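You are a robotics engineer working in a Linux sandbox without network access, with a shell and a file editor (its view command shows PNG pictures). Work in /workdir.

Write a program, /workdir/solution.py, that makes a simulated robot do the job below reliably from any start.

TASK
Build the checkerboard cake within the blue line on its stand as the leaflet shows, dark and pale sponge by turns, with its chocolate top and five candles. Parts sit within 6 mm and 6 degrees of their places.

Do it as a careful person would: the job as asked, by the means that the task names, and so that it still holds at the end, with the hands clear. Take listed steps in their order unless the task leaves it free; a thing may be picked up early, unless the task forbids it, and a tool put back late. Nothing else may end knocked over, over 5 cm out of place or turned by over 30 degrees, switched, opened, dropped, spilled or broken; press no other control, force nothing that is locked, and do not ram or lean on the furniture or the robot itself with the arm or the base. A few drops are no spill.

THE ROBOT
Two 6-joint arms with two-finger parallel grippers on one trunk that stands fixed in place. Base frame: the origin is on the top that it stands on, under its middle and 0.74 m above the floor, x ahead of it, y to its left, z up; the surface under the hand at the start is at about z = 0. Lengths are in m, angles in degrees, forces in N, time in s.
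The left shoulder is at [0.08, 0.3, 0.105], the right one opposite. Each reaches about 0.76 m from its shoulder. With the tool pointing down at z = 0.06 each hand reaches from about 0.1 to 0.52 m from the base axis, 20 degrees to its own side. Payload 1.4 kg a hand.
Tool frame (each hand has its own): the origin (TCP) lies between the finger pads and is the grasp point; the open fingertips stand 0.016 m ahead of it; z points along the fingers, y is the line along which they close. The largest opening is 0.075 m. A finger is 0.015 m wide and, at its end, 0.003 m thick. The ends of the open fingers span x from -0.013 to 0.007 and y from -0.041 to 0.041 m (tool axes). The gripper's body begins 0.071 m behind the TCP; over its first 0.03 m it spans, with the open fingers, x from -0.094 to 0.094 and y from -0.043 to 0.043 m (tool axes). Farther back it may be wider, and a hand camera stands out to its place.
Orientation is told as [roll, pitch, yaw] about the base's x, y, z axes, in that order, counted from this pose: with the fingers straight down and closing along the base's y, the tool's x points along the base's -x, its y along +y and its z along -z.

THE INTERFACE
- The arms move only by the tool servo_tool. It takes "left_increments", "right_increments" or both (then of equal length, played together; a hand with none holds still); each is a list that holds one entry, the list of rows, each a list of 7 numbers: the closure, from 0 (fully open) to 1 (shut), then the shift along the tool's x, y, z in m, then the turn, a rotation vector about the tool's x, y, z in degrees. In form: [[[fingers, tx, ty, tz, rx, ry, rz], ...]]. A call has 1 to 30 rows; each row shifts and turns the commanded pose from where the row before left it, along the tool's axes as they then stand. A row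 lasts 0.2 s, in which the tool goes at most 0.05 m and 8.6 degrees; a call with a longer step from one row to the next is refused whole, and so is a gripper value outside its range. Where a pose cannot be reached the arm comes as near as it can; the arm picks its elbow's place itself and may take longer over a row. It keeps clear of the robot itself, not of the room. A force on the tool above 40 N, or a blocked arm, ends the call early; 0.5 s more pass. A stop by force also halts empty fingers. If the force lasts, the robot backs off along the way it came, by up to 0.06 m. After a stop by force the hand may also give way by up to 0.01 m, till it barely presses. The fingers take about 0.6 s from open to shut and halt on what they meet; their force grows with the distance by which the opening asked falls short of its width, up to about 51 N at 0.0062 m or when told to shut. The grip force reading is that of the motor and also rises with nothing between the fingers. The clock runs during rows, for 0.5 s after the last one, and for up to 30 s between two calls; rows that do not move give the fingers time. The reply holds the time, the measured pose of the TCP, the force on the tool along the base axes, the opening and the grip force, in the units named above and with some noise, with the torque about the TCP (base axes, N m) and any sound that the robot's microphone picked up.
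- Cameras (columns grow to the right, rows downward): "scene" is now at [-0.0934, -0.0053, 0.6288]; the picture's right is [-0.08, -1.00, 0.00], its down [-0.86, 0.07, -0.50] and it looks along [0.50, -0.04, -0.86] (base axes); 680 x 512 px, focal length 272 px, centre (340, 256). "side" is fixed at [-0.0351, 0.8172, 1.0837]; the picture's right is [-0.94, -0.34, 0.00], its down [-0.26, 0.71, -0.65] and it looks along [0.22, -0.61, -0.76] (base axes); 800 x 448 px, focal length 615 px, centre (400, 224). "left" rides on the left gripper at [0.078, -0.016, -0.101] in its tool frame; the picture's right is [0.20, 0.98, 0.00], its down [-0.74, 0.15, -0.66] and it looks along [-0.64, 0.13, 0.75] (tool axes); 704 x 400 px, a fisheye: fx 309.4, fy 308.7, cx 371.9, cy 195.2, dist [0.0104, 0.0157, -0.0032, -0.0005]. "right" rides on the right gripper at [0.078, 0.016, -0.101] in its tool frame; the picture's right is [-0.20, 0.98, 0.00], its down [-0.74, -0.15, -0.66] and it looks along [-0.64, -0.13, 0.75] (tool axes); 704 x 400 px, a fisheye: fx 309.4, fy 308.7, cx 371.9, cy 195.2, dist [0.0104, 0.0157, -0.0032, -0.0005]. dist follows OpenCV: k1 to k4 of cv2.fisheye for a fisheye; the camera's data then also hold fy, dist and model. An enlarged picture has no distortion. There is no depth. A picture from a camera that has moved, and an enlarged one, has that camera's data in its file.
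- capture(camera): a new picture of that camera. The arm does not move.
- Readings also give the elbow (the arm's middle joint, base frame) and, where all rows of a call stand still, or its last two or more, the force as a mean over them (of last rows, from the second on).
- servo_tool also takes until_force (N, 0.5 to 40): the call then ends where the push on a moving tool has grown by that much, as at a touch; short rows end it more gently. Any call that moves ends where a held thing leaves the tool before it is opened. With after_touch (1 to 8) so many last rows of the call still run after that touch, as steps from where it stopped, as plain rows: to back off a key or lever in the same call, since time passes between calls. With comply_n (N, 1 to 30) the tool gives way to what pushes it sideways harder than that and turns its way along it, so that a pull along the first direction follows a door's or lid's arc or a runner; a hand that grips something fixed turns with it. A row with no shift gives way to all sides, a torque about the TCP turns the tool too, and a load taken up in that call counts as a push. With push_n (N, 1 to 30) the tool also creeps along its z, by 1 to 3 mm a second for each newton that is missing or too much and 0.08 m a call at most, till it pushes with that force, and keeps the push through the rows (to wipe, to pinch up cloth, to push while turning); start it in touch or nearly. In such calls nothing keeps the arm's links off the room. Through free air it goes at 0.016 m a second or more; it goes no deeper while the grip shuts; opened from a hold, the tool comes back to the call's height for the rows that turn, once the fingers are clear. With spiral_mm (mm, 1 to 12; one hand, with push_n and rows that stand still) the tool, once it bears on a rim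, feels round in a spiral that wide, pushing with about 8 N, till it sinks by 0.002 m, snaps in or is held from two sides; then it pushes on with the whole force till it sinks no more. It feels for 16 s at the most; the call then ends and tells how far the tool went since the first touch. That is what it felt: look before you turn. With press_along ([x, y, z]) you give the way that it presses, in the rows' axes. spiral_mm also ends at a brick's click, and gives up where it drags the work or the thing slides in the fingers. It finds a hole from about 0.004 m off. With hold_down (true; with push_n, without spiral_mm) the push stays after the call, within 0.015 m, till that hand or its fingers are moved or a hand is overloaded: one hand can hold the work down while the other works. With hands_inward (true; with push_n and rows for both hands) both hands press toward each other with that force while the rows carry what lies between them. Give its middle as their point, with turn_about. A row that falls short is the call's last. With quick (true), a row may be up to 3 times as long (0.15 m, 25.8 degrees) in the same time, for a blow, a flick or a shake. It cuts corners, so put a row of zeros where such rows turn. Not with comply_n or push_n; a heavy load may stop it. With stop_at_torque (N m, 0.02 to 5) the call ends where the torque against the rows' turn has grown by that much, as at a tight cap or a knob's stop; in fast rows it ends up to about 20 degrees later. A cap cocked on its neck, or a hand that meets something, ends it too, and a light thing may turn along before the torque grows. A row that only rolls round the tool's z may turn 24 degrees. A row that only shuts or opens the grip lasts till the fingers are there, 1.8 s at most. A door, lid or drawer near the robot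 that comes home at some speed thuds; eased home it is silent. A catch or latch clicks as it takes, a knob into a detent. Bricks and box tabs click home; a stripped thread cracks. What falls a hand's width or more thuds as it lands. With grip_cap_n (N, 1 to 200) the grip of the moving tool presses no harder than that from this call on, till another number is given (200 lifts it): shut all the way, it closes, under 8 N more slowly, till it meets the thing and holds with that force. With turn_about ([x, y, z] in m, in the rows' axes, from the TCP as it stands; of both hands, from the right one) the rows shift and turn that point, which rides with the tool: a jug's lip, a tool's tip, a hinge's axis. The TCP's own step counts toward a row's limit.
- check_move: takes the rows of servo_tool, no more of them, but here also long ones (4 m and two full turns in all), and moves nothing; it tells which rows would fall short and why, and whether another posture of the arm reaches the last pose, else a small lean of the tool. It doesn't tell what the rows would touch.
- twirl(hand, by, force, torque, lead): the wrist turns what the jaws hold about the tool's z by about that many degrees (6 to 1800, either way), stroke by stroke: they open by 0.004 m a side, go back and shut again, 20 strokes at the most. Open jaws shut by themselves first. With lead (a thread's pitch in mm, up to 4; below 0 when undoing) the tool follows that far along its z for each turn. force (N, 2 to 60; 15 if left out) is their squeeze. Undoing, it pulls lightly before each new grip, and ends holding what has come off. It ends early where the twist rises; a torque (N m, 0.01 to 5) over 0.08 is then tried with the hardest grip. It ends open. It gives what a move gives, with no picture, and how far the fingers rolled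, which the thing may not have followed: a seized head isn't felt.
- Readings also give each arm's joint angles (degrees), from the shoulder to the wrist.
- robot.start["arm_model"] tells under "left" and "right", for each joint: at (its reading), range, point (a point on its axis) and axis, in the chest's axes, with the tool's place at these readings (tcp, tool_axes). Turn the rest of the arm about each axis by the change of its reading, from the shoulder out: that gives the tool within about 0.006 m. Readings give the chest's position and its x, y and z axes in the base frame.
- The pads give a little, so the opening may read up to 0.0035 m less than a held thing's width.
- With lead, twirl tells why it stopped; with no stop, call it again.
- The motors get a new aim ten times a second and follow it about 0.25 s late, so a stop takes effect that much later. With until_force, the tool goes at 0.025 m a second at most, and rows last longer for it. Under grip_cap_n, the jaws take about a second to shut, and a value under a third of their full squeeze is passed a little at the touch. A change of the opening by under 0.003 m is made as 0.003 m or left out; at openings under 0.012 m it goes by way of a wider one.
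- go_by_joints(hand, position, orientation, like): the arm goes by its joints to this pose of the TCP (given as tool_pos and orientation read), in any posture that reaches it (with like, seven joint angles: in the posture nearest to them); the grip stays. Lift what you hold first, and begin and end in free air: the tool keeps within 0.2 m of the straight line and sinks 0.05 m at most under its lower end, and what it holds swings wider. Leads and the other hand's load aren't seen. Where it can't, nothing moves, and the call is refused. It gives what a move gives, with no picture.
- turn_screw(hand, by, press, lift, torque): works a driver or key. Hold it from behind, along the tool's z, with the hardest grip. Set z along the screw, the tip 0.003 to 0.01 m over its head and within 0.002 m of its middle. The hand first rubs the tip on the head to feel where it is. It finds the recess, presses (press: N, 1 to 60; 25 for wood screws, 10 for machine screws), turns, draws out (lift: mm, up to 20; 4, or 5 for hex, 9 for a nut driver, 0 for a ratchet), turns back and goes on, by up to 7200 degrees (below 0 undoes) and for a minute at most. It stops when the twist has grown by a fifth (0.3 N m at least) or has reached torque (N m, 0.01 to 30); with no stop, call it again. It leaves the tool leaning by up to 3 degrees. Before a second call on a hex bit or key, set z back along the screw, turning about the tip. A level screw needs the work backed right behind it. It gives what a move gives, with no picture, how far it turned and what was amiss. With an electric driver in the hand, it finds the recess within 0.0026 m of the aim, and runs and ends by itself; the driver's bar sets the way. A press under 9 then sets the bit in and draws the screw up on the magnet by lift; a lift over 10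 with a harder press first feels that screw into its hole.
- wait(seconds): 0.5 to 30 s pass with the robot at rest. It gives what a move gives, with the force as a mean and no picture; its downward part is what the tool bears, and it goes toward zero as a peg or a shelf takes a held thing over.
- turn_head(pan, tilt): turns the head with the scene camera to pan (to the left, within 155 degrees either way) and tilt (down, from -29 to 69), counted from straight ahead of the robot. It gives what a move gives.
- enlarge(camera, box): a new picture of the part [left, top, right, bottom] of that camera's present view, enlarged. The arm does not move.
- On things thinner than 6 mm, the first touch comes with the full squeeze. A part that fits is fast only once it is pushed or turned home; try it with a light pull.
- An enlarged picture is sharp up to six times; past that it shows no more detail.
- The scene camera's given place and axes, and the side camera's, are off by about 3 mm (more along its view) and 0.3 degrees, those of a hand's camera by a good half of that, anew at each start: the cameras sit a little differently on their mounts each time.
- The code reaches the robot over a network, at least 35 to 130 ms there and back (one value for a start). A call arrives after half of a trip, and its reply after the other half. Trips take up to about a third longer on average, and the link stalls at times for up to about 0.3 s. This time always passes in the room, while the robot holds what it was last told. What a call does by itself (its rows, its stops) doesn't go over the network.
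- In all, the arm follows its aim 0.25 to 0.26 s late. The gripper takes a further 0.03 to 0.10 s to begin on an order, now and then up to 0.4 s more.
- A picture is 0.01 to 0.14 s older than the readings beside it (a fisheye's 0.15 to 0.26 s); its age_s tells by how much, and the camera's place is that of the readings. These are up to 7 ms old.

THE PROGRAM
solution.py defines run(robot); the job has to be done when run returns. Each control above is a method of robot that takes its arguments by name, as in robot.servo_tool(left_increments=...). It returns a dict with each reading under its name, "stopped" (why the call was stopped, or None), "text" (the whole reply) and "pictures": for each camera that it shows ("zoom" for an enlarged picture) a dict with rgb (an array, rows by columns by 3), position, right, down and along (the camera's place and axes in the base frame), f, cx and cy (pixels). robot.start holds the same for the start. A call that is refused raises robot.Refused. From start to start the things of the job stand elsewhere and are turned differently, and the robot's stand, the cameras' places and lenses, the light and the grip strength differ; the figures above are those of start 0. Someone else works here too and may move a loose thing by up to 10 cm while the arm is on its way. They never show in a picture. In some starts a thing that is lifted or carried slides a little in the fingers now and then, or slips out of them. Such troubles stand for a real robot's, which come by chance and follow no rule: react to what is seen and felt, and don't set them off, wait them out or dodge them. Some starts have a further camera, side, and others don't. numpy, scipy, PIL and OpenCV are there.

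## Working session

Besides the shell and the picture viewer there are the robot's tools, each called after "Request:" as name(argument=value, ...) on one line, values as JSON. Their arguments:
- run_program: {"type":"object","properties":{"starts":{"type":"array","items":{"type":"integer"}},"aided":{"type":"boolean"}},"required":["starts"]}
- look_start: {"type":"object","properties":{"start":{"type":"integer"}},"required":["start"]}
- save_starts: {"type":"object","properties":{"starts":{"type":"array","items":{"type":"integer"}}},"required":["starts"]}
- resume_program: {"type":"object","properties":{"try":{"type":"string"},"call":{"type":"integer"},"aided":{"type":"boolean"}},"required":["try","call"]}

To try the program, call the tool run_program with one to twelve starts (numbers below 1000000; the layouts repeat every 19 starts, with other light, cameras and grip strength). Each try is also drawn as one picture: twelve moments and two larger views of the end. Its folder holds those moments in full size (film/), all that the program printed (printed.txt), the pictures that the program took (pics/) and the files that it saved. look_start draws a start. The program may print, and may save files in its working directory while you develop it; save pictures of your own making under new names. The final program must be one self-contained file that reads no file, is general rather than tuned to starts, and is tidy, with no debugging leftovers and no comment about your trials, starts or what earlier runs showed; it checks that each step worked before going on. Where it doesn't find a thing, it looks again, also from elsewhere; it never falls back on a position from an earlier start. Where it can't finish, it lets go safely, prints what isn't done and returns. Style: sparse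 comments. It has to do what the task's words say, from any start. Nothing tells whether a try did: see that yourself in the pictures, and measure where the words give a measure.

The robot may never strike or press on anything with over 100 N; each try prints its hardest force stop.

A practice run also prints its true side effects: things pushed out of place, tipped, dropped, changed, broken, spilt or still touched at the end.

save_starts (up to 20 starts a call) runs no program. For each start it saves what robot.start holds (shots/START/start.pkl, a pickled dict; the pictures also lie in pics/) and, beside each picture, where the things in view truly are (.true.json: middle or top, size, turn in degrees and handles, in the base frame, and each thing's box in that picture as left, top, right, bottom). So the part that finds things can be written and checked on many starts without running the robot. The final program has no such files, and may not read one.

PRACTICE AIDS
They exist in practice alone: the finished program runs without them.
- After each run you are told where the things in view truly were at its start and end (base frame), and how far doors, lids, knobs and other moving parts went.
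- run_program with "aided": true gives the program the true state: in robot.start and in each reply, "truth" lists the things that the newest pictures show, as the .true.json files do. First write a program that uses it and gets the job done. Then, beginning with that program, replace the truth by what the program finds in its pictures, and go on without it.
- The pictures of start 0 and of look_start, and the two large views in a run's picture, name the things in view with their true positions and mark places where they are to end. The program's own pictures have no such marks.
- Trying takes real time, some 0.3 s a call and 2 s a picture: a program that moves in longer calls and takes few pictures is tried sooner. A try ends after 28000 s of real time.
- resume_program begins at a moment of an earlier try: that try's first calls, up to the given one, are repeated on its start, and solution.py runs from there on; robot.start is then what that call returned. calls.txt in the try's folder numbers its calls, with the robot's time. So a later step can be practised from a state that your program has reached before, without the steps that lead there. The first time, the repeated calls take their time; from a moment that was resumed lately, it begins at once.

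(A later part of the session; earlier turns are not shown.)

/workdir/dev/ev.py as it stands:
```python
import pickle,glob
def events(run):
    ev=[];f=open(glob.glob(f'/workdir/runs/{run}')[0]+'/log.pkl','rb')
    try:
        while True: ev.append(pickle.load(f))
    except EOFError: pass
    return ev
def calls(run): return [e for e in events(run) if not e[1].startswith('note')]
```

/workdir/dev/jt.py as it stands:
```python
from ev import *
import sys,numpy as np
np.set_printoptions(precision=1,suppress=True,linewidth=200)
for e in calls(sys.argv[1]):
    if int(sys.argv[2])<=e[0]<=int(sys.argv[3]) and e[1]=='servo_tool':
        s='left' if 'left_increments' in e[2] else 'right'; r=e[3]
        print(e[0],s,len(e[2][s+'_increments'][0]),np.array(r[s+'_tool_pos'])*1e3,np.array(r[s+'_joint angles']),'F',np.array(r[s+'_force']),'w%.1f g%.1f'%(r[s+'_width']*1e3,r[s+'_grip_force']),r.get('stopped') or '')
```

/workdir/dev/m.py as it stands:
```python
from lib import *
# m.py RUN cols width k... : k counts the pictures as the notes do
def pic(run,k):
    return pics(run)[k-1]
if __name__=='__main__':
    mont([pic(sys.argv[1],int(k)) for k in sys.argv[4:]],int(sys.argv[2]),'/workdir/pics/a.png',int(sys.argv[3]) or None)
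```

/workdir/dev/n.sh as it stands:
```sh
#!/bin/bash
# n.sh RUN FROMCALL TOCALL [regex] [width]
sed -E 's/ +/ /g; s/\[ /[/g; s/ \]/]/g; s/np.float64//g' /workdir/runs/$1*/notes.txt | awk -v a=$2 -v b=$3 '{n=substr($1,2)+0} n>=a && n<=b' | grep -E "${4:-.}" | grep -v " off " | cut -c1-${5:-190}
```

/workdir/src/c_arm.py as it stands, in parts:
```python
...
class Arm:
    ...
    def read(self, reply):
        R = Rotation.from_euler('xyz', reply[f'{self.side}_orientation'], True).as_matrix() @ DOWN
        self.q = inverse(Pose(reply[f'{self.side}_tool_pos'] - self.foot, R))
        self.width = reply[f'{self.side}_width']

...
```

View /workdir/pics/a.png

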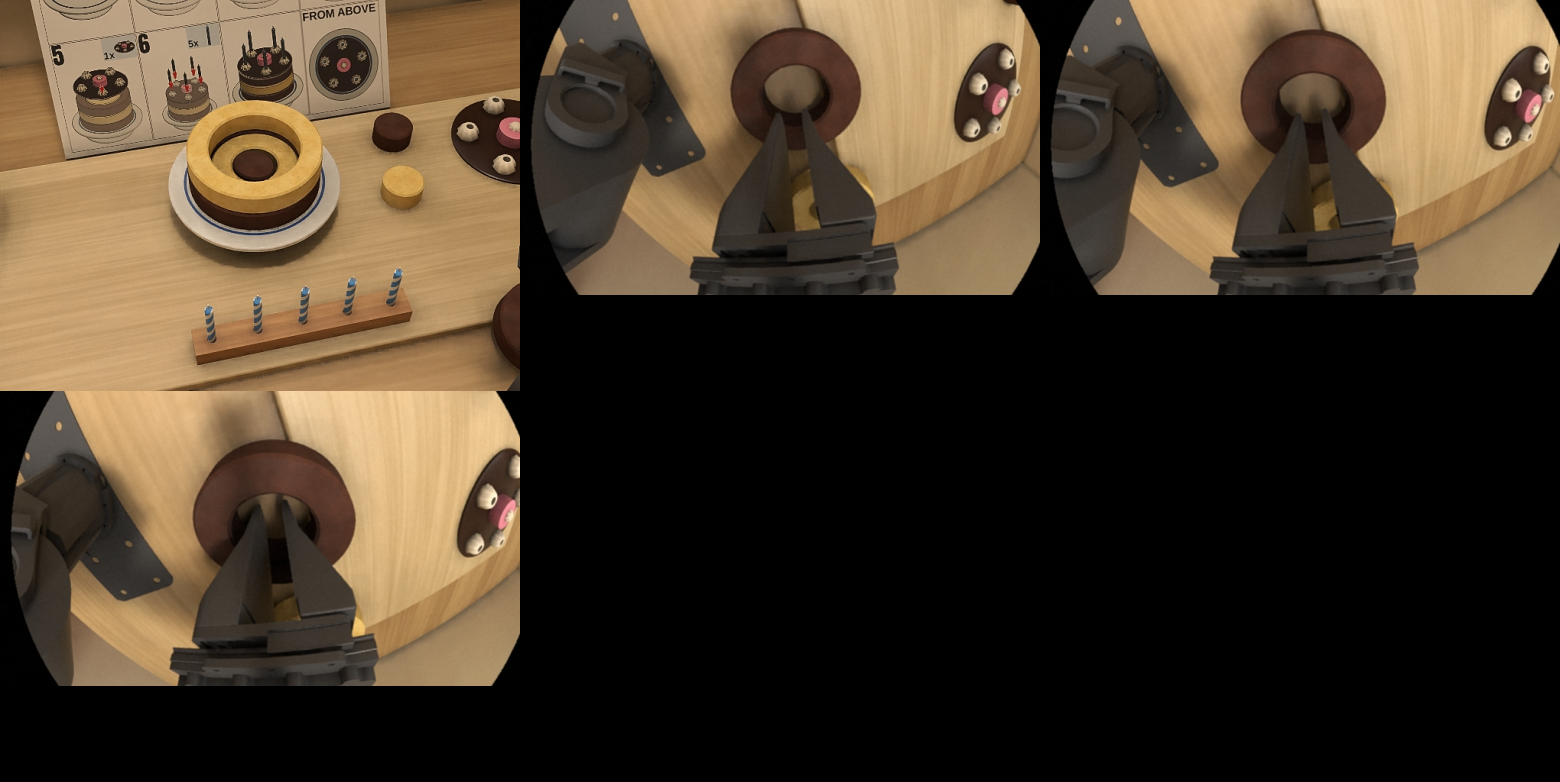

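```bash
cd /workdir; cat > dev/part.sh <<'EOF'
#!/bin/bash
# part.sh RUNDIR 'PLAN regex' [nth] [regex] [width]
sed -E 's/ +/ /g; s/\[ /[/g; s/ \]/]/g; s/np.float64//g; s/\| true \[[^]]*\] t[0-9]+ //' /workdir/runs/$1/notes.txt | awk -v r="$2" -v k=${3:-1} '/PLAN/{on=0; if($0~r){c++; if(c==k) on=1}} on' | grep -E "${4:-.}" | grep -v " off " | cut -c1-${5:-170}
EOF
chmod +x dev/part.sh; dev/part.sh 029_start12 top 1 "cake|cross|error|down|seat|held|eased|last"; echo; dev/part.sh 029_start3 top 1 "cake|cross|error|down|seat|eased|last"
```

```text
c330 p125 held 0.72 121.81 [-0.3 -2.6 -0.1] [2.1 -0.5] [0.5 0.3 0.3] 31.6 0.84 miss [3.6 -3.6 1.6]
c332 p126 held 0.75 109.1 [0.2 0.1 -0.2] [2.3 1.1] [0.7 0.3 0.4] 31.6 0.84 miss [1.8 0.3 1.1]
c332 p126 cake 0.44 20.55 [0.1 1.5 1.4] [0.2 0.1] [0.7 0.6 1.1] miss [1.3 0.5 1.5]
c332 p126 error [-4.3 -4.6 8.6] 2.4 | true rel [-4. -4. 17.5] t1
c337 p127 held 0.77 102.57 [-0. 0.1 0.1] [0.4 0.] [0.7 0.3 0.5] 31.6 0.84 miss [2.6 0.2 1.7]
c337 p127 cake 0.64 36.35 [1. -0.5 -0.] [0.2 0.1] [0.5 0.5 0.3] miss [2.3 -0. 1.4]
c339 p128 cake 0.86 212.12 [1.6 -2.1 -2.5] [-0. -0.2] [0.5 0.1 0.8] miss [4. -2. -1.1]
c339 p128 cross 0.88 120.25 gap [-0.2 0.8 -0.3 -0.] step [0. 0.8 -0.5] parallax 43.62 0.86
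c339 p128 error [-1.1 -0.2 -1.2] 0.23 | true rel [-1. -1. 7.5] t1
c342 p129 held 0.76 103.14 [0. -0. -0.] [0.3 0.1] [0.7 0.3 0.5] 31.6 0.84 miss [2.9 0.1 1.9]
c342 p129 cake 0.65 36.0 [0.1 0.1 0.3] [0.1 0.3] [0.6 0.5 0.4] miss [2.4 0. 1.8]
c342 p129 error [-0.8 -0.7 -0.4] 0.29 | true rel [-1. -1. 8.5] t1
c343 p129 eased [0.1 -0.5 1.8] [-0.1 -0.2 -0.1 0.1 0.1 -0.1]
c344 p130 held 0.75 91.75 [0. 0.2 0.] [1. 0.3] [0.8 0.4 0.5] 31.6 0.84 miss [3.3 1.1 1.2]
c344 p130 cake 0.69 51.78 [-0.3 0.6 -0.4] [0.5 0.2] [0.3 0.4 0.2] miss [2. 0.6 1.4]
c346 p131 cake 0.81 214.41 [1.6 -2.7 -1.9] [-0.2 -0.2] [0.4 0.1 0.6] miss [3.8 -2. -0.5]
c346 p131 cross 0.87 103.07 gap [0. -0.1 0. 0.7] step [-0.6 0. 0.7] parallax 43.44 0.85
c346 p131 down [-0.4 -0.1 3.] 0.47 -3.0 | true rel [0. 0. 0.5] t0
c350 p132 cake 0.48 37.71 [-0.9 -1.4 0.2] [0.2 -0.1] [0.4 0.3 1.7] miss [1.2 -0.7 1.6]
c350 p132 seat 0.83 153.9 [0.1 -0.1 -1.7] 1.12 [] miss [1.8 -0.9 -0.1]

c361 p140 cake 0.69 29.02 [0.7 2.5 0.3] [0.2 -0.1] [0.7 0.5 0.6] miss [1.6 5.1 1.3]
c361 p140 error [-0.8 -5.2 9.3] 3.11 | true rel [0. -5. 17.5] t2
c366 p141 cake 0.75 38.91 [1. -0. 0.] [0.2 -0.1] [0.5 0.5 0.3] miss [2.6 5.1 1.4]
c368 p142 cake 0.9 229.4 [-3.8 -2.7 1.4] [-0. 0.] [0.4 0.1 0.7] miss [-1.1 2.3 2.7]
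c368 p142 cross 0.86 108.89 gap [-0.2 0.8 -0.3 -0.] step [-0.1 0.7 -0.5] parallax 45.78 0.83
c368 p142 error [-0.1 -0.3 -0.5] 0.55 | true rel [0. -1. 8.5] t1
c369 p142 eased [0.1 -0. 2.4] [-0.1 -0.3 0.1 -0.2 0.1 -0.2]
c370 p143 cake 0.8 59.84 [0.1 0.4 0.1] [0.4 0.] [0.3 0.3 0.2] miss [2.6 5.4 1.5]
c372 p144 cake 0.9 236.2 [-4.2 -3.1 1.8] [-0.1 0.1] [0.3 0.1 0.5] miss [-1.4 2.3 3.3]
c372 p144 cross 0.88 101.85 gap [0.2 -0.5 0.3 1.] step [-0.5 -0.4 1.] parallax 46.02 0.83
c372 p144 down [-1.5 0. 3.] 0.43 -3.0 | true rel [-1. 0. 0.5] t0
c376 p145 cake 0.61 34.64 [-1.5 -2.1 -0.4] [0.2 0.2] [0.5 0.3 1.3] miss [1.3 3.2 1.1]
c376 p145 seat 0.86 158.63 [-1.1 -0. -1.1] 1.01 [] miss [1.6 3.6 0.]
```

```bash
cd /workdir; cat > dev/trk.py <<'EOF'
from ev import *
import sys,numpy as np
# trk.py RUN name-substring from to : true poses whenever they change
last={}
for e in calls(sys.argv[1]):
    for t in e[3].get('truth') or []:
        if sys.argv[2] in t['name'] and int(sys.argv[3])<=e[0]<=int(sys.argv[4]):
            k=(tuple(np.round(np.array(t['centre'])*1e3).astype(int).tolist()),t.get('tilt'))
            if k not in last and (len(sys.argv)<6 or k[0][2]>int(sys.argv[5])): print('c%d'%e[0],t['name'],*k,t.get('yaw')); last[k]=1
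EOF
cd dev; python3 trk.py 029_start12 top 345 999;  python3 trk.py 029_start3 top 372 999; cd ..; dev/part.sh 029_start12 candle 2 "PLAN|cake|cross|error|down|seat|held|eased|last|hole|TROUB" | head -50
```

```text
c345 chocolate cake top (417, -70, 144) 0 -19.0
c379 chocolate cake top (418, -70, 144) 0 -19.0
c428 chocolate cake top (417, -70, 143) 0 -19.0
c433 chocolate cake top (418, -70, 143) 0 -19.0
c436 chocolate cake top (418, -69, 143) 0 -19.0
c440 chocolate cake top (418, -69, 144) 0 -19.0
c452 chocolate cake top (418, -68, 143) 0 -19.0
c453 chocolate cake top (418, -68, 144) 0 -19.0
c547 chocolate cake top (419, -68, 143) 0 -19.0
c548 chocolate cake top (419, -67, 143) 0 -19.0
c555 chocolate cake top (419, -67, 144) 0 -19.0
c574 chocolate cake top (419, -66, 143) 0 -19.0
c583 chocolate cake top (419, -65, 143) 0 -19.0
c584 chocolate cake top (420, -65, 143) 0 -19.0
c586 chocolate cake top (420, -64, 143) 0 -19.0
c587 chocolate cake top (420, -64, 144) 0 -19.0
c706 chocolate cake top (420, -63, 143) 0 -19.0
c711 chocolate cake top (421, -63, 143) 0 -19.0
c714 chocolate cake top (421, -62, 143) 0 -19.0
c723 chocolate cake top (421, -62, 144) 0 -19.0
c726 chocolate cake top (421, -61, 143) 0 -19.0
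c733 chocolate cake top (422, -61, 144) 0 -19.0
c838 chocolate cake top (422, -61, 143) 0 -19.0
c851 chocolate cake top (423, -62, 143) 0 -19.0
c855 chocolate cake top (423, -62, 142) 0 -19.0
c856 chocolate cake top (424, -62, 142) 0 -19.0
c861 chocolate cake top (425, -62, 142) 0 -19.0
c862 chocolate cake top (426, -63, 142) 0 -19.0
c864 chocolate cake top (427, -63, 142) 0 -19.0
c867 chocolate cake top (428, -63, 142) 0 -19.0
c869 chocolate cake top (429, -64, 142) 0 -19.0
c872 chocolate cake top (430, -64, 142) 0 -19.0
c873 chocolate cake top (430, -64, 143) 0 -19.0
c879 chocolate cake top (431, -64, 143) 0 -19.0
c883 chocolate cake top (431, -64, 144) 0 -19.0
c372 chocolate cake top (415, -58, 144) 0 -19.0
c574 chocolate cake top (414, -56, 144) 0 -16.0
c575 chocolate cake top (414, -55, 144) 0 -16.0
c668 chocolate cake top (413, -49, 144) 0 -21.0
c669 chocolate cake top (414, -48, 144) 0 -22.0
c674 chocolate cake top (414, -44, 144) 0 -24.0
c393 p152 [2036s cpu 39] PLAN candle right 2.26 lean 32.0 None
c409 p160 held 0.84 170.54 [-0.5 -1.2 0.] [1.2 -0.3] [0.2 0.6 0.6] 7.3 None miss [3.1 3.4 4.7]
c412 p162 held 0.85 171.56 [0. -0.1 -0.1] [0.3 0.2] [0.2 0.3 0.3] 7.3 None miss [2.9 -1.4 0.8]
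c412 p162 cake 0.91 135.94 [-0.1 -0.7 0.2] [0.7 -0.] [0.4 0.2 0.3] miss [0.4 -1.4 -0.3]
c412 p162 last 0.91 148.07 [-0. 0. 0.] rel [0. -0. 78.] -1.25 [0.1 0.1 0.] miss [1.8 -1.4 -0.3]
c412 p162 hole 1.0 48.0 [0. 0.1 -0.]
c412 p162 error [-2.4 -0.3 16.2] 0.44 | true rel [-2.6 -0.2 36.8]
c418 p164 held 0.86 172.86 [0.1 -0.1 -0.1] [0.9 0.1] [0.2 0.3 0.4] 7.3 None miss [2.5 0.4 1.2]
c418 p164 cake 0.9 144.29 [-0. 0.9 0.] [0.7 0.1] [0.3 0.2 0.2] miss [0.3 -0.6 -0.2]
c418 p164 last 0.91 152.37 [0. 0. -0.] rel [0.1 -0. 78.] -1.21 [0.1 0.1 0.] miss [1.8 -0.4 -0.2]
c418 p164 hole 1.0 35.0 [0. 0.1 -0.]
c420 p165 cake 0.87 208.48 [3.3 -1.6 -0.7] [-0.2 -0.1] [0.5 0.1 0.8] miss [4. -2.1 -0.9]
c420 p165 last 0.82 120.32 [-0.2 0. -0.] rel [-0.2 0. 78.] -0.71 [0.1 0.1 0.] miss [3.5 -2.3 -0.9]
c420 p165 hole 0.94 32.0 [-0.1 -0. -0.]
c420 p165 cross 0.72 70.21 gap [-0.3 -0.1 -0.3 -0.] step [-0.3 -0.1 -0.1] parallax 26.11 None
c420 p165 error [-1.1 -1.6 -1.3] 0.16 | true rel [-0.6 -2.2 18.8]
c426 p167 held 0.85 168.44 [-0. -0. -0.1] [0.4 -0.2] [0.2 0.3 0.4] 7.3 None miss [2. 0.8 1.5]
c426 p167 cake 0.88 150.76 [-0.5 0.5 0.4] [0.7 0.2] [0.3 0.2 0.2] miss [-0.1 -0.1 0.1]
c426 p167 last 0.89 156.05 [0. -0. -0.] rel [0.1 -0. 78.] -1.12 [0.1 0.1 0.] miss [1.3 0.2 0.1]
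c426 p167 hole 0.93 38.99 [0.1 0.1 -0.]
c426 p167 error [-0.8 -1.6 0.6] 0.47 | true rel [-0.6 -2.2 20.8]
c432 p169 held 0.85 169.56 [0.1 -0.1 0.] [1.7 0.7] [0.2 0.3 0.4] 7.3 None miss [2.6 0.2 0.7]
c432 p169 cake 0.87 133.91 [0.3 -0.1 -0.3] [0.7 0.1] [0.3 0.2 0.2] miss [0.2 -0.2 -0.2]
c432 p169 last 0.87 137.87 [0. 0. -0.] rel [0.1 -0. 78.] -1.11 [0.1 0.1 0.] miss [1.7 -0.1 -0.2]
c432 p169 hole 0.84 14.36 [0.2 0.2 -0.]
c432 p169 error [-3.2 -1.3 -4.9] 1.14 | true rel [-2.6 -1.2 15.8]
c438 p171 held 0.85 168.15 [0.4 -0.1 0.] [2.3 1.2] [0.2 0.3 0.4] 7.3 None miss [2.4 1.2 1.4]
c438 p171 cake 0.87 133.41 [0.5 1. -0.2] [0.3 0.] [0.3 0.2 0.2] miss [0.9 0.8 -0.4]
c438 p171 last 0.87 141.36 [0. 0. -0.] rel [0.1 -0. 78.] -1.05 [0.1 0.1 0.] miss [0.6 -0.2 0.6]
c438 p171 hole 0.84 15.08 [0.1 0. -0.]
c438 p171 error [-3.6 -2.6 -6.2] 2.32 | true rel [-3.6 -3.2 14.8]
c444 p173 held 0.86 171.75 [-0.1 -0.1 -0.1] [1. 0.4] [0.3 0.3 0.3] 7.3 None miss [2.8 -0.1 1.1]
c444 p173 cake 0.85 128.95 [0.3 -0.3 0.7] [0.6 0.] [0.3 0.2 0.2] miss [1. 0.5 0.4]
c444 p173 last 0.85 135.81 [0. 0. -0.] rel [0.1 -0. 78.] -1.16 [0.1 0.1 0.] miss [1.4 -0.4 0.4]
c444 p173 hole 1.0 17.0 [0.2 0.1 -0.]
c444 p173 error [-4.4 -1.1 -5.2] 0.56 | true rel [-4.6 -1.2 15.8]
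c450 p175 held 0.86 171.84 [0.2 -0. 0.1] [2.3 0.8] [0.2 0.3 0.3] 7.3 None miss [3. -0. 0.3]
c450 p175 cake 0.87 137.69 [0.1 0.4 -0.8] [0.4 0.] [0.3 0.2 0.2] miss [1.3 0.9 -0.4]
c450 p175 last 0.86 139.81 [0. -0. -0.] rel [0.1 -0. 78.] -1.1 [0.1 0.1 0.] miss [1.2 -0.1 0.6]
c450 p175 hole 0.78 13.19 [0.2 -0.1 -0.]
c450 p175 error [-4.6 -2.7 -6.2] 2.03 | true rel [-4.6 -2.2 15.8]
c456 p177 held 0.86 172.93 [0.4 0. -0.3] [1.4 0.6] [0.3 0.3 0.3] 7.3 None miss [3.6 0.7 1.3]
c456 p177 cake 0.88 145.6 [0.1 0.9 0.5] [0.7 0.1] [0.3 0.2 0.2] miss [1.2 1.7 0.1]
c456 p177 last 0.88 152.66 [0. 0. -0.] rel [0.1 -0. 78.] -1.1 [0.1 0.1 0.] miss [1.7 -0.1 0.1]
c456 p177 hole 0.96 30.8 [-0. -0.2 0.]
c456 p177 error [-3. -2.6 -3.5] 0.84 | true rel [-3.6 -3.2 16.8]
c460 p177 TROUBLE the candle cannot be lined up
c463 p179 held 0.86 170.9 [0.2 0.1 -0.1] [1.3 0.3] [0.3 0.3 0.3] 7.3 None miss [3. 0.7 2.]
c464 p179 eased [-0.7 1.5 -1.] [0.1 0.7 -1.1 0.9 0.2 -0.2]
c471 p181 cake 0.89 213.28 [1.4 -0.1 -0.6] [-0.1 0.1] [0.5 0.1 0.8] miss [3.7 -2.2 -0.6]
```

```bash
cd /workdir; sed -E 's/ +/ /g' runs/029_start12/notes.txt | awk '{n=substr($1,2)+0} n>=412 && n<=444' | grep " off " | cut -c1-150; cd dev; python3 jt.py 029_start12 410 444
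```

```text
c413 p162 off [-1. -1.7 -4.7] [-0.1 -0.7 2.2 -1.1 -0.1 0.1] [ 0.1 -0.5 1. -0.6 0.4 -0.2]
c414 p162 off [-0.3 -0.8 1.2] [-0.1 -0.3 0.3 -0.1 0.1 0.1] [ 0.1 -0.9 2.4 -1.2 0.4 -0.1]
c415 p162 off [-0. -1.4 0.1] [-0.1 -0.3 0.5 -0.2 -0.2 -0.1] [ 0. -1.1 2.5 -1.3 0.4 -0.1]
c416 p162 off [-0.6 0.2 -0.8] [ 0. -0.1 0.3 -0.1 0.1 0. ] [ 0. -1.2 2.5 -1.3 0.3 -0.1]
c421 p165 off [ 0.3 -0.6 0.2] [-0.1 0.2 -0.4 0.3 0. 0. ] [ 0. -1.2 2.5 -1.3 0.4 -0.1]
c422 p165 off [-0.9 -0.7 -3.4] [ 0.1 -0. 0.7 -0.1 -0.2 -0.2] [-0. -1.1 2.3 -1.2 0.4 -0.1]
c423 p165 off [-0.8 -0.2 -2.2] [-0. -0.1 0.6 -0.1 0.3 0.1] [ 0. -1.1 2.5 -1.3 0.2 -0.2]
c424 p165 off [-1. -0.9 0.6] [-0. -0.7 1.1 -0.5 0. -0.1] [ 0. -1.2 2.5 -1.3 0.3 -0.2]
c427 p167 off [-1.1 -0.2 -3.5] [ 0. -0.4 1.4 -0.6 0.1 0.1] [-0. -1.5 2.5 -1.5 0.3 -0.2]
c428 p167 off [-2.3 -1.4 -5.6] [ 0. -0.3 1.6 -0.3 0. -0.1] [ 0. -1.7 2.5 -1.9 0.4 -0.1]
c429 p167 off [-1.6 -2. -5.5] [-0.1 0.3 0.4 0.5 -0. 0. ] [ 0. -1.9 2.5 -2.1 0.4 -0.2]
c430 p167 off [-1.7 -0.9 -5. ] [-0.1 0.1 0.7 0.1 0.2 -0. ] [-0. -1.7 2.5 -1.7 0.4 -0.2]
c433 p169 off [-1.1 -0.2 -5.8] [ 0. -0.2 1.6 -0.7 0.1 -0. ] [-0.1 -1.6 2.5 -1.7 0.5 -0.2]
c434 p169 off [-1.7 -1.9 -5.7] [ 0. 0. 1. 0.1 -0.3 0. ] [-0. -1.8 2.5 -2.1 0.6 -0.2]
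c435 p169 off [-2.4 -0.6 -5.7] [ 0.1 -0. 1.1 -0. -0.1 -0.3] [-0. -1.8 2.5 -2. 0.5 -0.2]
c436 p169 off [-2.1 -0.4 -6. ] [ 0.1 0.1 1. -0. 0.1 0. ] [ 0. -1.8 2.5 -2. 0.4 -0.4]
c439 p171 off [-2. -1.7 -5.6] [-0. 0.2 0.5 0.5 -0. -0. ] [ 0.1 -1.7 2.5 -2. 0.4 -0.4]
c440 p171 off [-1. -1. -4.8] [ 0. 0.3 0.4 0.3 -0.1 0.1] [ 0.1 -1.6 2.5 -1.7 0.4 -0.4]
c441 p171 off [-0.6 -1. -3.6] [-0.1 -0. 0.7 -0.1 0. 0. ] [ 0.1 -1.4 2.5 -1.5 0.3 -0.3]
c442 p171 off [-2. -0.5 -4.8] [ 0.1 0.2 0.6 0.2 0.1 -0.1] [ 0.1 -1.4 2.5 -1.6 0.4 -0.3]
410 right 22 [433.2 -20.6 231.2] [36.2 33.   0.  39.1 76.5 86.7 -6.7] F [0.  0.2 0.3] w7.3 g8.8 
413 right 12 [434.1 -22.8 210. ] [35.8 29.7  0.  49.6 70.  86.1 -6.9] F [-0.4 -1.5 -0.8] w7.3 g9.2 
414 right 11 [434.8 -21.9 216. ] [35.8 30.1  0.  47.7 70.9 86.  -6.8] F [-1.   0.2 -0.6] w7.3 g8.4 
415 right 11 [435.1 -22.5 214.9] [35.8 30.   0.  48.  70.7 86.3 -6.6] F [-1.8 -1.  -1.3] w7.3 g8.9 
416 right 11 [434.5 -20.9 214. ] [35.9 30.3  0.  47.7 70.9 86.  -6.8] F [ 1.5 -0.9 -1. ] w7.3 g9.2 
421 right 11 [435.7 -20.3 215.1] [35.9 30.9  0.  46.5 71.5 85.9 -6.7] F [0.6 1.4 0.7] w7.3 g9.8 
422 right 11 [434.5 -20.5 211.4] [36.  30.8  0.  47.5 71.2 86.1 -6.6] F [-0.8  0.  -1.3] w7.3 g9.2 
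423 right 11 [434.6 -20.  212.7] [35.9 30.7  0.  47.4 71.1 85.7 -6.8] F [0.4 1.2 0. ] w7.3 g9.3 
424 right 11 [434.4 -20.7 215.4] [35.9 30.1  0.  47.7 70.8 86.  -6.6] F [-1.8 -0.3 -1.8] w7.3 g9.1 
427 right 11 [433.9 -19.2 211.6] [36.1 31.   0.  47.  71.5 85.9 -6.6] F [-2.4 -1.1 -0.6] w7.3 g8.8 
428 right 11 [432.7 -20.4 209.5] [36.1 30.9  0.  47.5 71.6 86.  -6.3] F [-1.2 -1.2 -0.1] w7.3 g9.1 
429 right 11 [433.5 -20.9 209.6] [36.  31.7  0.  46.2 72.5 86.1 -6.5] F [-1.6 -0.9 -0.6] w7.3 g8.9 
430 right 11 [433.4 -19.9 210.1] [36.  31.4  0.  46.6 72.  85.8 -6.5] F [-0.5 -0.4 -0.7] w7.3 g9.4 
433 right 11 [434.2 -19.7 209.1] [35.9 30.9  0.  47.8 70.9 85.7 -6.7] F [2.7 1.1 1.1] w7.3 g9.3 
434 right 11 [433.6 -21.4 209.2] [35.9 31.1  0.  47.3 71.7 86.  -6.7] F [1.2 0.3 1.1] w7.3 g8.9 
435 right 11 [432.9 -20.1 209.2] [36.  30.9  0.  47.6 71.5 85.8 -6.4] F [0.3 1.1 1.1] w7.3 g9.0 
436 right 11 [433.2 -19.9 208.9] [36.  31.   0.  47.6 71.4 85.8 -6.7] F [1.3 0.4 2. ] w7.3 g8.8 
439 right 11 [432.1 -20.9 209.4] [36.  28.9  0.  51.2 68.9 85.9 -6.6] F [0.6 0.2 1.3] w7.3 g9.0 
440 right 11 [433.1 -20.2 210.2] [36.1 29.1  0.  50.7 68.9 85.9 -6.8] F [-0.2 -0.1 -0.2] w7.3 g9.3 
441 right 11 [433.5 -20.2 211.4] [36.  28.8  0.  51.1 68.5 85.8 -6.7] F [-1.3 -0.4 -1.6] w7.3 g9.2 
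442 right 11 [432.1 -19.7 210.2] [36.1 28.8  0.  51.2 68.7 85.8 -6.6] F [-0.5 -0.1 -1.8] w7.3 g9.3 
```

```bash
cd /workdir; dev/part.sh 029_start3 candle 1 "PLAN|cross|error|down|seat|eased|TROUB" | head -20; sed -E 's/ +/ /g' runs/029_start3/notes.txt | awk '{n=substr($1,2)+0} n>=395 && n<=420' | grep " off " | cut -c1-150;  dev/n.sh 029_start3 440 700 "PLAN|down|seat|TROUB|review|error|TEXT" 150
```

```text
c376 p145 [1854s cpu 45] PLAN candle right 3.1 lean 36.0 None
c395 p155 error [-1.2 -1.1 20.6] 0.87 | true rel [-1.1 -1.1 41.8]
c403 p158 cross 0.75 72.94 gap [-0.1 -0.3 -0.1 -0.] step [-0.4 -0.3 0.3] parallax 33.33 None
c403 p158 error [-0.5 -1.5 1.8] 0.23 | true rel [-0.1 -1.1 21.8]
c406 p160 error [0.5 -0.8 0.4] 0.25 | true rel [0.9 -0.1 20.8]
c411 p162 error [-0.2 -0.4 0.] 0.23 | true rel [0.9 -0.1 19.8]
c412 p162 eased [0.1 -0.2 0.7] [0. -0.2 0.3 -0.3 -0.1 0.1]
c414 p164 down [-0.1 -0.7 0.1] 0.28 10.0 | true rel [0.9 -0.1 7.8]
c415 p164 eased [-0. 0. -0.] [0.1 -0.2 0.4 -0.3 -0.2 -0.]
c417 p166 down [36.2 -51.8 -0.6] 0.34 3.0 | true rel [-0.1 -0.1 0.8]
c420 p168 error [36.6 -51.9 6.6] 0.53 | true rel [0.9 0.9 26.8]
c426 p171 cross 0.82 80.88 gap [-0.4 -0.2 -0.5 -0.] step [-0.5 -0.2 -0.] parallax 29.02 None
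c426 p171 error [-37. 52.9 -0.7] 0.37 | true rel [0.4 0.8 19.8]
c430 p173 error [35.3 -53.8 1.] 0.09 | true rel [-0.1 -1.1 20.8]
c433 p175 error [-36. 51.9 -1.1] 0.22 | true rel [1.4 -0.2 18.8]
c436 p177 error [35.6 -54.2 0.6] 0.29 | true rel [-0.1 -2.1 20.8]
c440 p179 error [-36.1 52. -0.4] 0.2 | true rel [1.4 -0.2 19.8]
c446 p181 error [35.8 -53.8 0.6] 0.31 | true rel [0.9 -1.1 20.8]
c449 p183 error [-36.4 53. 0.1] 0.09 | true rel [1.4 0.8 19.8]
c450 p183 TROUBLE the candle cannot be lined up
c396 p155 off [ 1.7 -0.2 0.4] [-0.1 0.7 -1.2 0.6 -0.1 0.1] [-0.2 0.1 -0.7 0.7 0.3 -0.1]
c397 p155 off [ 0.8 0.8 -1.7] [ 0. 0.4 -0.3 0. -0. -0.1] [-0.2 0.5 -1.4 1. 0.3 -0.1]
c398 p155 off [ 0.1 0.1 -1.8] [ 0.1 0.1 0.2 -0.1 -0.2 -0.3] [-0.2 0.6 -1.5 1. 0.3 -0.1]
c399 p155 off [-0.4 0.7 1.4] [ 0.1 -0. -0.2 0.1 -0. -0.1] [-0.2 0.6 -1.4 1. 0.2 -0.2]
c404 p158 off [0.4 0.2 0.7] [ 0. 0.2 -0.5 0.2 -0.1 0. ] [-0.2 0.6 -1.5 1. 0.2 -0.2]
c407 p160 off [ 0.5 -0.1 -0.9] [ 0. 0.5 -0.6 0.5 -0.1 0.2] [-0.2 0.7 -1.7 1.1 0.2 -0.2]
c408 p160 off [ 0.1 0.5 -1.3] [ 0. 0.1 0.1 -0.1 0.1 0. ] [-0.2 0.9 -2. 1.3 0.1 -0.2]
c409 p160 off [0. 0.4 0.2] [ 0. 0.1 -0.3 0.1 0. 0. ] [-0.2 0.9 -1.9 1.2 0.2 -0.1]
c440 p179 error [-36.1 52. -0.4] 0.2 | true rel [1.4 -0.2 19.8]
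c446 p181 error [35.8 -53.8 0.6] 0.31 | true rel [0.9 -1.1 20.8]
c449 p183 error [-36.4 53. 0.1] 0.09 | true rel [1.4 0.8 19.8]
c450 p183 TROUBLE the candle cannot be lined up
c461 p187 seat 0.01 1.14 [0. 0. 2.6] 0.26 [] | true [440. -190. 49.] t0 miss [29.9 133. 125.6]
c463 p188 [2101s cpu 54] PLAN candle right 3.08 lean 36.0 None
c482 p198 error [-0.1 -4.3 14.7] 0.83 | true rel [-0.1 -4.1 34.8]
c489 p201 error [-0.8 -2.4 0.] 0.12 | true rel [-0.1 -2.1 19.8]
c492 p203 error [-0.2 -0.8 0.1] 0.05 | true rel [0.9 -1.1 19.8]
c495 p205 down [35.9 -52.6 0.1] 0.63 10.0 | true rel [0.9 -0.1 7.8]
c498 p207 error [35.8 -52.6 4.9] 0.06 | true rel [0.9 -0.1 24.8]
c504 p210 error [-0. -0.6 -0.1] 0.11 | true rel [1.4 -1.2 19.8]
c507 p212 down [-0.5 -0.4 -2.2] 0.93 10.0 | true rel [0.4 -0.2 5.8]
c510 p214 down [-0.5 -0.2 -0.9] 0.94 3.0 | true rel [0.4 -0.2 -0.2]
c514 p215 seat 0.01 1.66 [-0. 0. 0.4] 0.75 [] | true [432. -8. 172.] t0 miss [39.3 -48. -0.3]
c514 p215 TROUBLE the candle has not stayed in its place
c519 p217 seat 0.01 0.89 [0. 0. 2.4] 0.24 [] | true [432. -8. 172.] t0 miss [37.6 -49.2 2.4]
c539 p224 [2294s cpu 68] PLAN candle right 3.08 lean 36.0 None
c559 p234 error [1.1 -6.5 21.] 1.03 | true rel [0.9 -7.1 40.8]
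c567 p237 error [0.1 -1.4 -0.9] 0.51 | true rel [-0.1 -2.1 18.8]
c573 p239 error [36.4 -54. -1.6] 0.4 | true rel [0.9 -2.1 18.8]
c578 p241 error [-34.5 45. -0.8] 0.29 | true rel [4.1 -5. 19.8]
c584 p243 error [-1.2 -0.3 0.6] 0.36 | true rel [-1.1 0.1 20.8]
c590 p245 error [-0.7 -0.7 -0.7] 0.3 | true rel [-1.1 -0.9 19.8]
c593 p247 down [-0.1 -0.3 -0.5] 0.06 10.0 | true rel [-0.1 0.1 7.8]
c596 p249 down [0.1 -0.1 1.2] 0.43 3.0 | true rel [-0.1 0.1 1.8]
c600 p250 seat 0.37 20.42 [0. -0.1 0.5] 0.4 [] | true [467. -54. 172.] t0 miss [3.4 4.5 -0.1]
c600 p250 [2492s cpu 74] PLAN candle left 2.24 lean 32.0 None
c618 p258 TROUBLE the candle cannot be put in its place as it is held
c629 p262 review 0.69 84.95 [0.2 -0.1 0.1] 0.54 blue 0.64
c629 p262 seat 0.73 78.48 [-0. -0.3 -4.4] 4.56 [] | true [428. -1. 172.] t5 miss [0.6 2.5 -4.5]
c649 p269 [2617s cpu 83] PLAN candle left 2.2 lean 32.0 None
c667 p279 error [-2.2 -3.5 15.6] 0.89 | true rel [-1.9 -4. 35.8]
c673 p281 TROUBLE the cake is not where it was
c684 p285 review 0.7 80.13 [-0.9 2.3 -1.1] 1.45 blue 0.51
c684 p285 seat 0.07 8.38 [0. 0. 5.1] 1.01 [] | true [436. 5. 172.] t0 miss [-7.1 -5.3 5.1]
```

```bash
cd /workdir; dev/n.sh 029_start3 596 675 "PLAN|down|seat|TROUB|review|error|TEXT|held|cake|hole" 150; cd dev; python3 jt.py 029_start3 663 676; python3 trk.py 029_start3 candle 590 690 100;  python3 m.py 029_start3 3 520 250 262 278 279 280 281
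```

```text
c596 p249 held 0.77 98.69 [-0.1 -0. -0.1] [0.3 0.] [0.1 0.5 0.4] 7.0 None | true [468. -53. 174.] t1 miss [1.8 5.4 1.5]
c596 p249 cake 0.8 143.8 [0.1 -0.1 -0.4] [0.7 0.2] [0.2 0.3 0.2] | true [416. -58. 34.] t0 miss [-0.4 8. 0.1]
c596 p249 hole 0.93 30.57 [0.1 0.1 -0.]
c596 p249 down [0.1 -0.1 1.2] 0.43 3.0 | true rel [-0.1 0.1 1.8]
c600 p250 cake 0.74 128.98 [0.7 -1.8 -0.1] [0.7 0.3] [0.3 0.3 0.2] | true [416. -58. 34.] t0 miss [0.4 6.2 0.1]
c600 p250 seat 0.37 20.42 [0. -0.1 0.5] 0.4 [] | true [467. -54. 172.] t0 miss [3.4 4.5 -0.1]
c600 p250 [2492s cpu 74] PLAN candle left 2.24 lean 32.0 None
c618 p258 held 0.89 187.03 [0.1 0.5 0.1] [-0.3 1.8] [0.4 0.4 0.4] 7.3 None | true [243. -23. 79.] t1 miss [2.3 -3.3 4.]
c618 p258 TROUBLE the candle cannot be put in its place as it is held
c621 p260 held 0.85 177.59 [-0. -0. -0.] [-0.2 0.4] [0.3 0.2 0.3] 7.3 None | true [298. 7. 78.] t2 miss [2.9 -1.7 2.9]
c629 p262 cake 0.9 215.98 [-2.8 0.1 2.3] [0.1 0.1] [0.5 0.1 0.8] | true [416. -58. 34.] t0 miss [-0.8 2.3 2.3]
c629 p262 review 0.69 84.95 [0.2 -0.1 0.1] 0.54 blue 0.64
c629 p262 seat 0.73 78.48 [-0. -0.3 -4.4] 4.56 [] | true [428. -1. 172.] t5 miss [0.6 2.5 -4.5]
c649 p269 [2617s cpu 83] PLAN candle left 2.2 lean 32.0 None
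c664 p277 held 0.82 169.4 [-0. 0.1 0.8] [-1.3 0.8] [0.4 0.2 0.4] 7.5 None | true [295. 9. 75.] t1 miss [2.4 -0.8 4.1]
c667 p279 held 0.79 162.95 [-0.1 -0.4 0.3] [0.8 0.5] [0.3 0.2 0.3] 7.5 None | true [427. -7. 208.] t2 miss [4. 3.9 2.7]
c667 p279 cake 0.71 238.97 [4.2 -0.6 1.8] [-0. 0.7] [0.3 0.2 0.1] | true [416. -58. 34.] t0 miss [5.3 1.3 1.8]
c667 p279 hole 0.5 24.09 [-0.1 0. -0.]
c667 p279 error [-2.2 -3.5 15.6] 0.89 | true rel [-1.9 -4. 35.8]
c673 p281 held 0.77 155.67 [-0.1 0.2 0.2] [-0.1 0.5] [0.3 0.2 0.3] 7.5 None | true [430. -4. 191.] t2 miss [4. 3.9 2.8]
c673 p281 cake 0.37 133.71 [-0.1 7.4 0.5] [0.2 0.3] [0.4 0.4 0.2] | true [416. -58. 34.] t0 miss [5.2 8.8 2.3]
c673 p281 TROUBLE the cake is not where it was
665 left 19 [422.1  -6.2 237.2] [39.  31.   0.  42.1 72.  85.6 -4. ] F [ 0.9 -1.2  0.6] w7.5 g5.6 
668 left 12 [424.8  -4.  220.1] [38.5 27.3  0.  52.7 64.7 84.9 -4.7] F [-1.1  1.1 -1.4] w7.5 g5.9 
669 left 11 [425.4  -3.7 220.3] [38.5 27.5  0.  52.3 65.  85.3 -4.5] F [ 0.2 -0.4  0.2] w7.5 g5.2 
670 left 11 [424.7  -3.6 220.7] [38.7 27.1  0.  52.9 64.6 85.7 -4.5] F [ 1.2 -0.5 -0.5] w7.5 g5.6 
671 left 11 [425.   -3.4 220.5] [38.7 27.2  0.  52.8 64.7 85.8 -4.5] F [ 1.4 -1.7  0.9] w7.5 g5.4 
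674 left 17 [420.3  75.2 101.9] [30.6 12.6  0.  99.7 33.9 84.  -9.3] F [ 1.3 -1.   0. ] w7.5 g5.2 
c590 birthday candle (427, -1, 172) 5 -98.0
c590 birthday candle (467, -54, 192) 1 -82.0
c591 birthday candle (428, -1, 172) 5 -98.0
c591 birthday candle (468, -53, 180) 1 -82.0
c594 birthday candle (468, -53, 174) 1 -82.0
c597 birthday candle (467, -54, 172) 0 -82.0
c665 birthday candle (427, -7, 208) 2 -80.0
c665 birthday candle (431, 0, 172) 7 -96.0
c665 birthday candle (467, -53, 172) 0 -82.0
c668 birthday candle (430, -5, 191) 2 -81.0
c668 birthday candle (435, 3, 172) 5 -94.0
c668 birthday candle (467, -52, 172) 0 -87.0
c669 birthday candle (430, -4, 191) 2 -81.0
c669 birthday candle (436, 3, 172) 5 -93.0
c670 birthday candle (435, 4, 172) 6 -89.0
c671 birthday candle (436, 4, 172) 6 -88.0
c674 birthday candle (436, 5, 172) 0 -93.0
c674 birthday candle (468, -51, 172) 0 -91.0
```

View /workdir/pics/a.png

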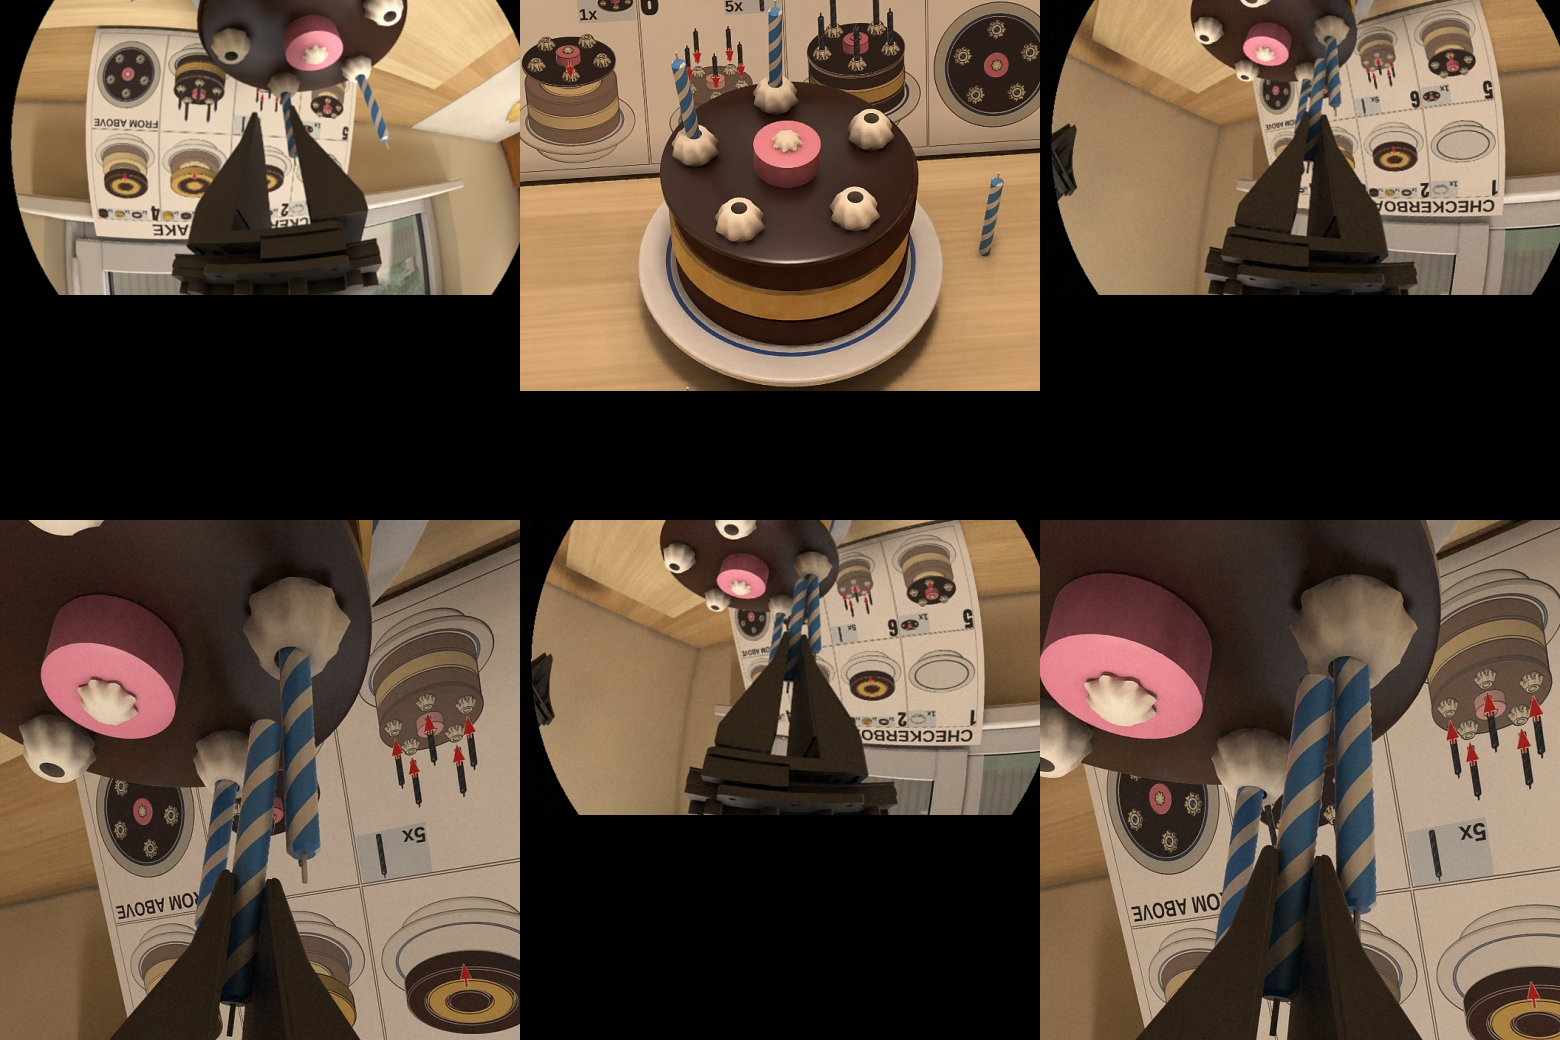

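```bash
cd /workdir/dev; cat > rg.py <<'EOF'
from ev import *
import sys,re,numpy as np
np.set_printoptions(precision=1,suppress=True,linewidth=200)
for d in sorted(glob.glob('/workdir/runs/'+sys.argv[1])):
    N=open(d+'/notes.txt').read().splitlines(); C=calls(d.split('/')[-1])
    plans=[(int(l.split()[0][1:]),l.split('PLAN')[1]) for l in N if 'PLAN' in l]+[(9999,'')]
    print(d[-11:])
    for (a,t),(b,_) in zip(plans,plans[1:]):
        if sys.argv[2] not in t: continue
        out=[]
        for e in C:
            if a<e[0]<=b and e[1]=='servo_tool':
                s='left' if 'left_increments' in e[2] else 'right'; r=e[3]; c=e[2][s+'_increments'][0][0][0]
                if (1-c)*.0755<float(sys.argv[3]): out.append('%.1f/%.1f'%(r[s+'_width']*1e3,r[s+'_grip_force']))
        if out: print('  c%d'%a,t.split()[0],t.split()[2],t.split()[5],' '.join(out[:14]))
EOF
python3 rg.py '029*' round 0.045
```

```text
/029_start0
  c116 dark right 12.0 18.2/0.1
  c154 dark right 12.0 43.2/1.1 38.4/0.7 38.4/0.8 38.4/0.8 38.4/1.2 38.4/0.8 38.4/0.6 38.4/0.4 38.4/0.6 38.4/0.6 38.4/0.4 38.4/0.9 38.4/0.6
  c289 pale right 12.0 43.2/1.0 36.8/7.6 36.8/6.6 36.8/7.0 36.8/7.2 36.8/7.5 36.8/7.4 36.8/7.2 36.8/7.5 36.8/7.3 36.8/7.0 36.8/6.8 36.8/7.0 36.8/7.3
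  c404 dark right 20.0 43.2/1.3 36.8/7.8 36.8/7.3 36.8/7.6 36.8/7.6 36.8/7.5 36.8/7.5 36.8/7.8 36.8/7.6 36.8/6.9 36.8/8.1 36.8/7.6
/029_start1
  c85 dark right 12.0 17.5/0.1
  c98 dark right 16.0 43.2/1.2 37.3/5.8 37.3/5.6 37.3/6.1 37.3/5.7 37.3/5.7 37.3/5.6 37.3/5.9 37.3/5.7 37.3/5.8
029_start11
  c91 dark right 16.0 17.8/0.1
  c104 dark right 12.0 43.2/1.2 37.3/5.7 37.3/6.6 37.3/5.3 37.3/6.6 37.3/5.8 37.3/5.8 37.3/5.4 37.3/5.0
  c196 pale right 16.0 43.5/0.0 38.1/3.6 38.1/4.1 38.1/3.3 38.1/3.4 38.1/3.2 38.1/3.1 38.1/3.7 38.1/3.7 38.1/3.9 38.1/3.3 38.1/3.2 38.1/4.1
029_start12
  c81 dark right 12.0 18.4/0.1
  c94 dark right 12.0 43.2/1.8 38.2/5.3 38.2/5.6 38.2/5.2 38.2/5.7 38.2/5.2 38.2/5.1 38.2/5.1 38.2/4.7 38.2/5.5 38.2/5.5 38.2/5.3
  c187 pale right 16.0 18.0/0.0 43.3/1.5 37.6/6.2 37.6/5.3 37.6/6.7 37.6/6.4 37.6/6.3 37.6/6.7 37.6/6.1 37.6/6.4 37.6/6.4 37.6/6.0 37.6/6.4 37.6/6.4
  c284 dark right 20.0 42.3/1.3 38.2/5.3 38.2/5.4 38.2/5.7 38.2/5.2 38.2/5.6 38.2/5.1 38.2/6.1 38.2/5.4 38.2/5.8 38.2/6.2 38.2/5.5 38.2/6.2
029_start13
  c76 dark right 16.0 17.5/0.0
  c89 dark right 12.0 43.1/1.4 38.2/4.8 38.2/6.0 38.2/5.6 38.2/5.5 38.2/5.4 38.2/5.2
029_start17
  c98 dark right 12.0 41.5/1.8 41.5/2.6 37.0/6.8 37.0/7.3 37.0/7.4 37.0/6.9 37.0/7.0 37.0/6.6 37.0/7.2 37.0/7.4 37.0/7.4 37.0/7.3 37.0/7.1 37.0/7.4
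  c190 pale right 12.0 44.2/0.2 35.0/7.6 38.5/3.1 38.5/3.5 38.5/2.6 38.5/3.0 38.5/2.5 38.5/2.7 38.5/2.8 38.5/3.5 38.5/3.0 38.5/2.6
  c282 dark right 16.0 42.5/2.5 35.7/7.8 37.5/12.4 36.5/6.0 36.5/6.3 36.5/6.4 36.5/6.7
/029_start2
  c86 dark right 12.0 42.9/1.4 37.3/6.6 37.3/6.1 37.3/7.1 37.3/7.3 37.3/6.8 37.3/6.8 37.3/7.0 37.3/6.7 37.3/6.8
  c195 pale right 12.0 42.2/1.8 42.2/1.9 37.6/6.3 37.6/6.2 37.6/5.7 37.6/5.9 37.6/6.5 37.6/6.2 37.6/6.2 37.6/6.6 37.6/6.2 37.6/6.6 37.6/6.3 37.6/6.3
  c294 dark right 12.0 42.9/1.7 37.0/7.0 37.3/7.1 37.3/6.9 37.3/6.9 37.3/6.8 37.3/6.4 37.3/7.0 37.3/6.4 37.3/7.0 37.3/6.3 37.3/6.9 37.3/6.8 37.3/7.2
/029_start3
  c95 dark right 16.0 17.7/0.0
  c108 dark right 16.0 43.2/1.5 38.5/0.8 38.2/1.3 38.2/1.2 38.2/0.5 38.2/0.8 38.2/0.5 38.2/0.6 38.2/1.0 38.2/1.0
  c225 pale right 20.0 43.2/1.5 36.7/7.6 36.7/7.8 36.7/7.5 36.7/8.3 36.7/7.6 36.7/7.6 36.7/8.0 36.7/7.5 36.7/7.9 36.7/7.6 36.7/8.1 36.7/7.5
  c322 dark right 24.0 43.2/1.3 38.2/0.6 38.5/0.9 38.5/1.3 38.5/0.3 38.5/0.9 38.5/0.6
/029_start4
/029_start5
  c86 dark right 12.0 42.0/1.6 42.0/2.1 37.8/5.4 37.8/5.2 37.8/5.7 37.8/5.6 37.8/5.7 37.8/5.3 37.8/5.7 37.8/5.7
  c167 pale right 12.0 43.4/2.1 37.5/5.8 37.5/6.8 37.5/6.9 37.5/6.0 37.5/6.5 37.5/5.9 37.5/5.8 37.5/5.6 37.5/5.7
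  c267 dark right 16.0 43.1/0.1 37.8/4.3 37.8/3.5 37.8/3.3 37.8/4.4 37.8/4.2 37.8/3.8 37.8/4.1 37.8/4.3 37.8/4.2 37.8/4.2
/029_start7
  c103 dark right 12.0 41.8/1.7 41.8/1.9 38.3/1.5 38.3/0.3 38.3/0.9 38.3/1.2 38.3/1.0 38.3/0.6 38.6/1.9
/029_start9
  c102 dark right 12.0 43.0/1.0 38.2/1.3 38.4/1.2 38.5/1.1 38.4/0.5 38.5/0.6 38.4/0.4 38.5/0.6 38.5/0.4
  c184 pale right 16.0 42.0/2.1 42.0/1.9 38.7/0.1 38.1/1.5 38.1/1.6 38.1/1.1 38.1/1.0 38.1/1.8 38.1/1.4 38.1/1.6 38.1/1.5 38.1/1.4 38.1/1.3 38.1/1.5
  c297 dark right 20.0 43.2/1.5 38.6/0.4 38.6/0.9 38.7/1.1 38.7/1.2 38.7/1.6 38.7/1.1 38.7/1.1 38.7/1.4 38.7/0.9
```

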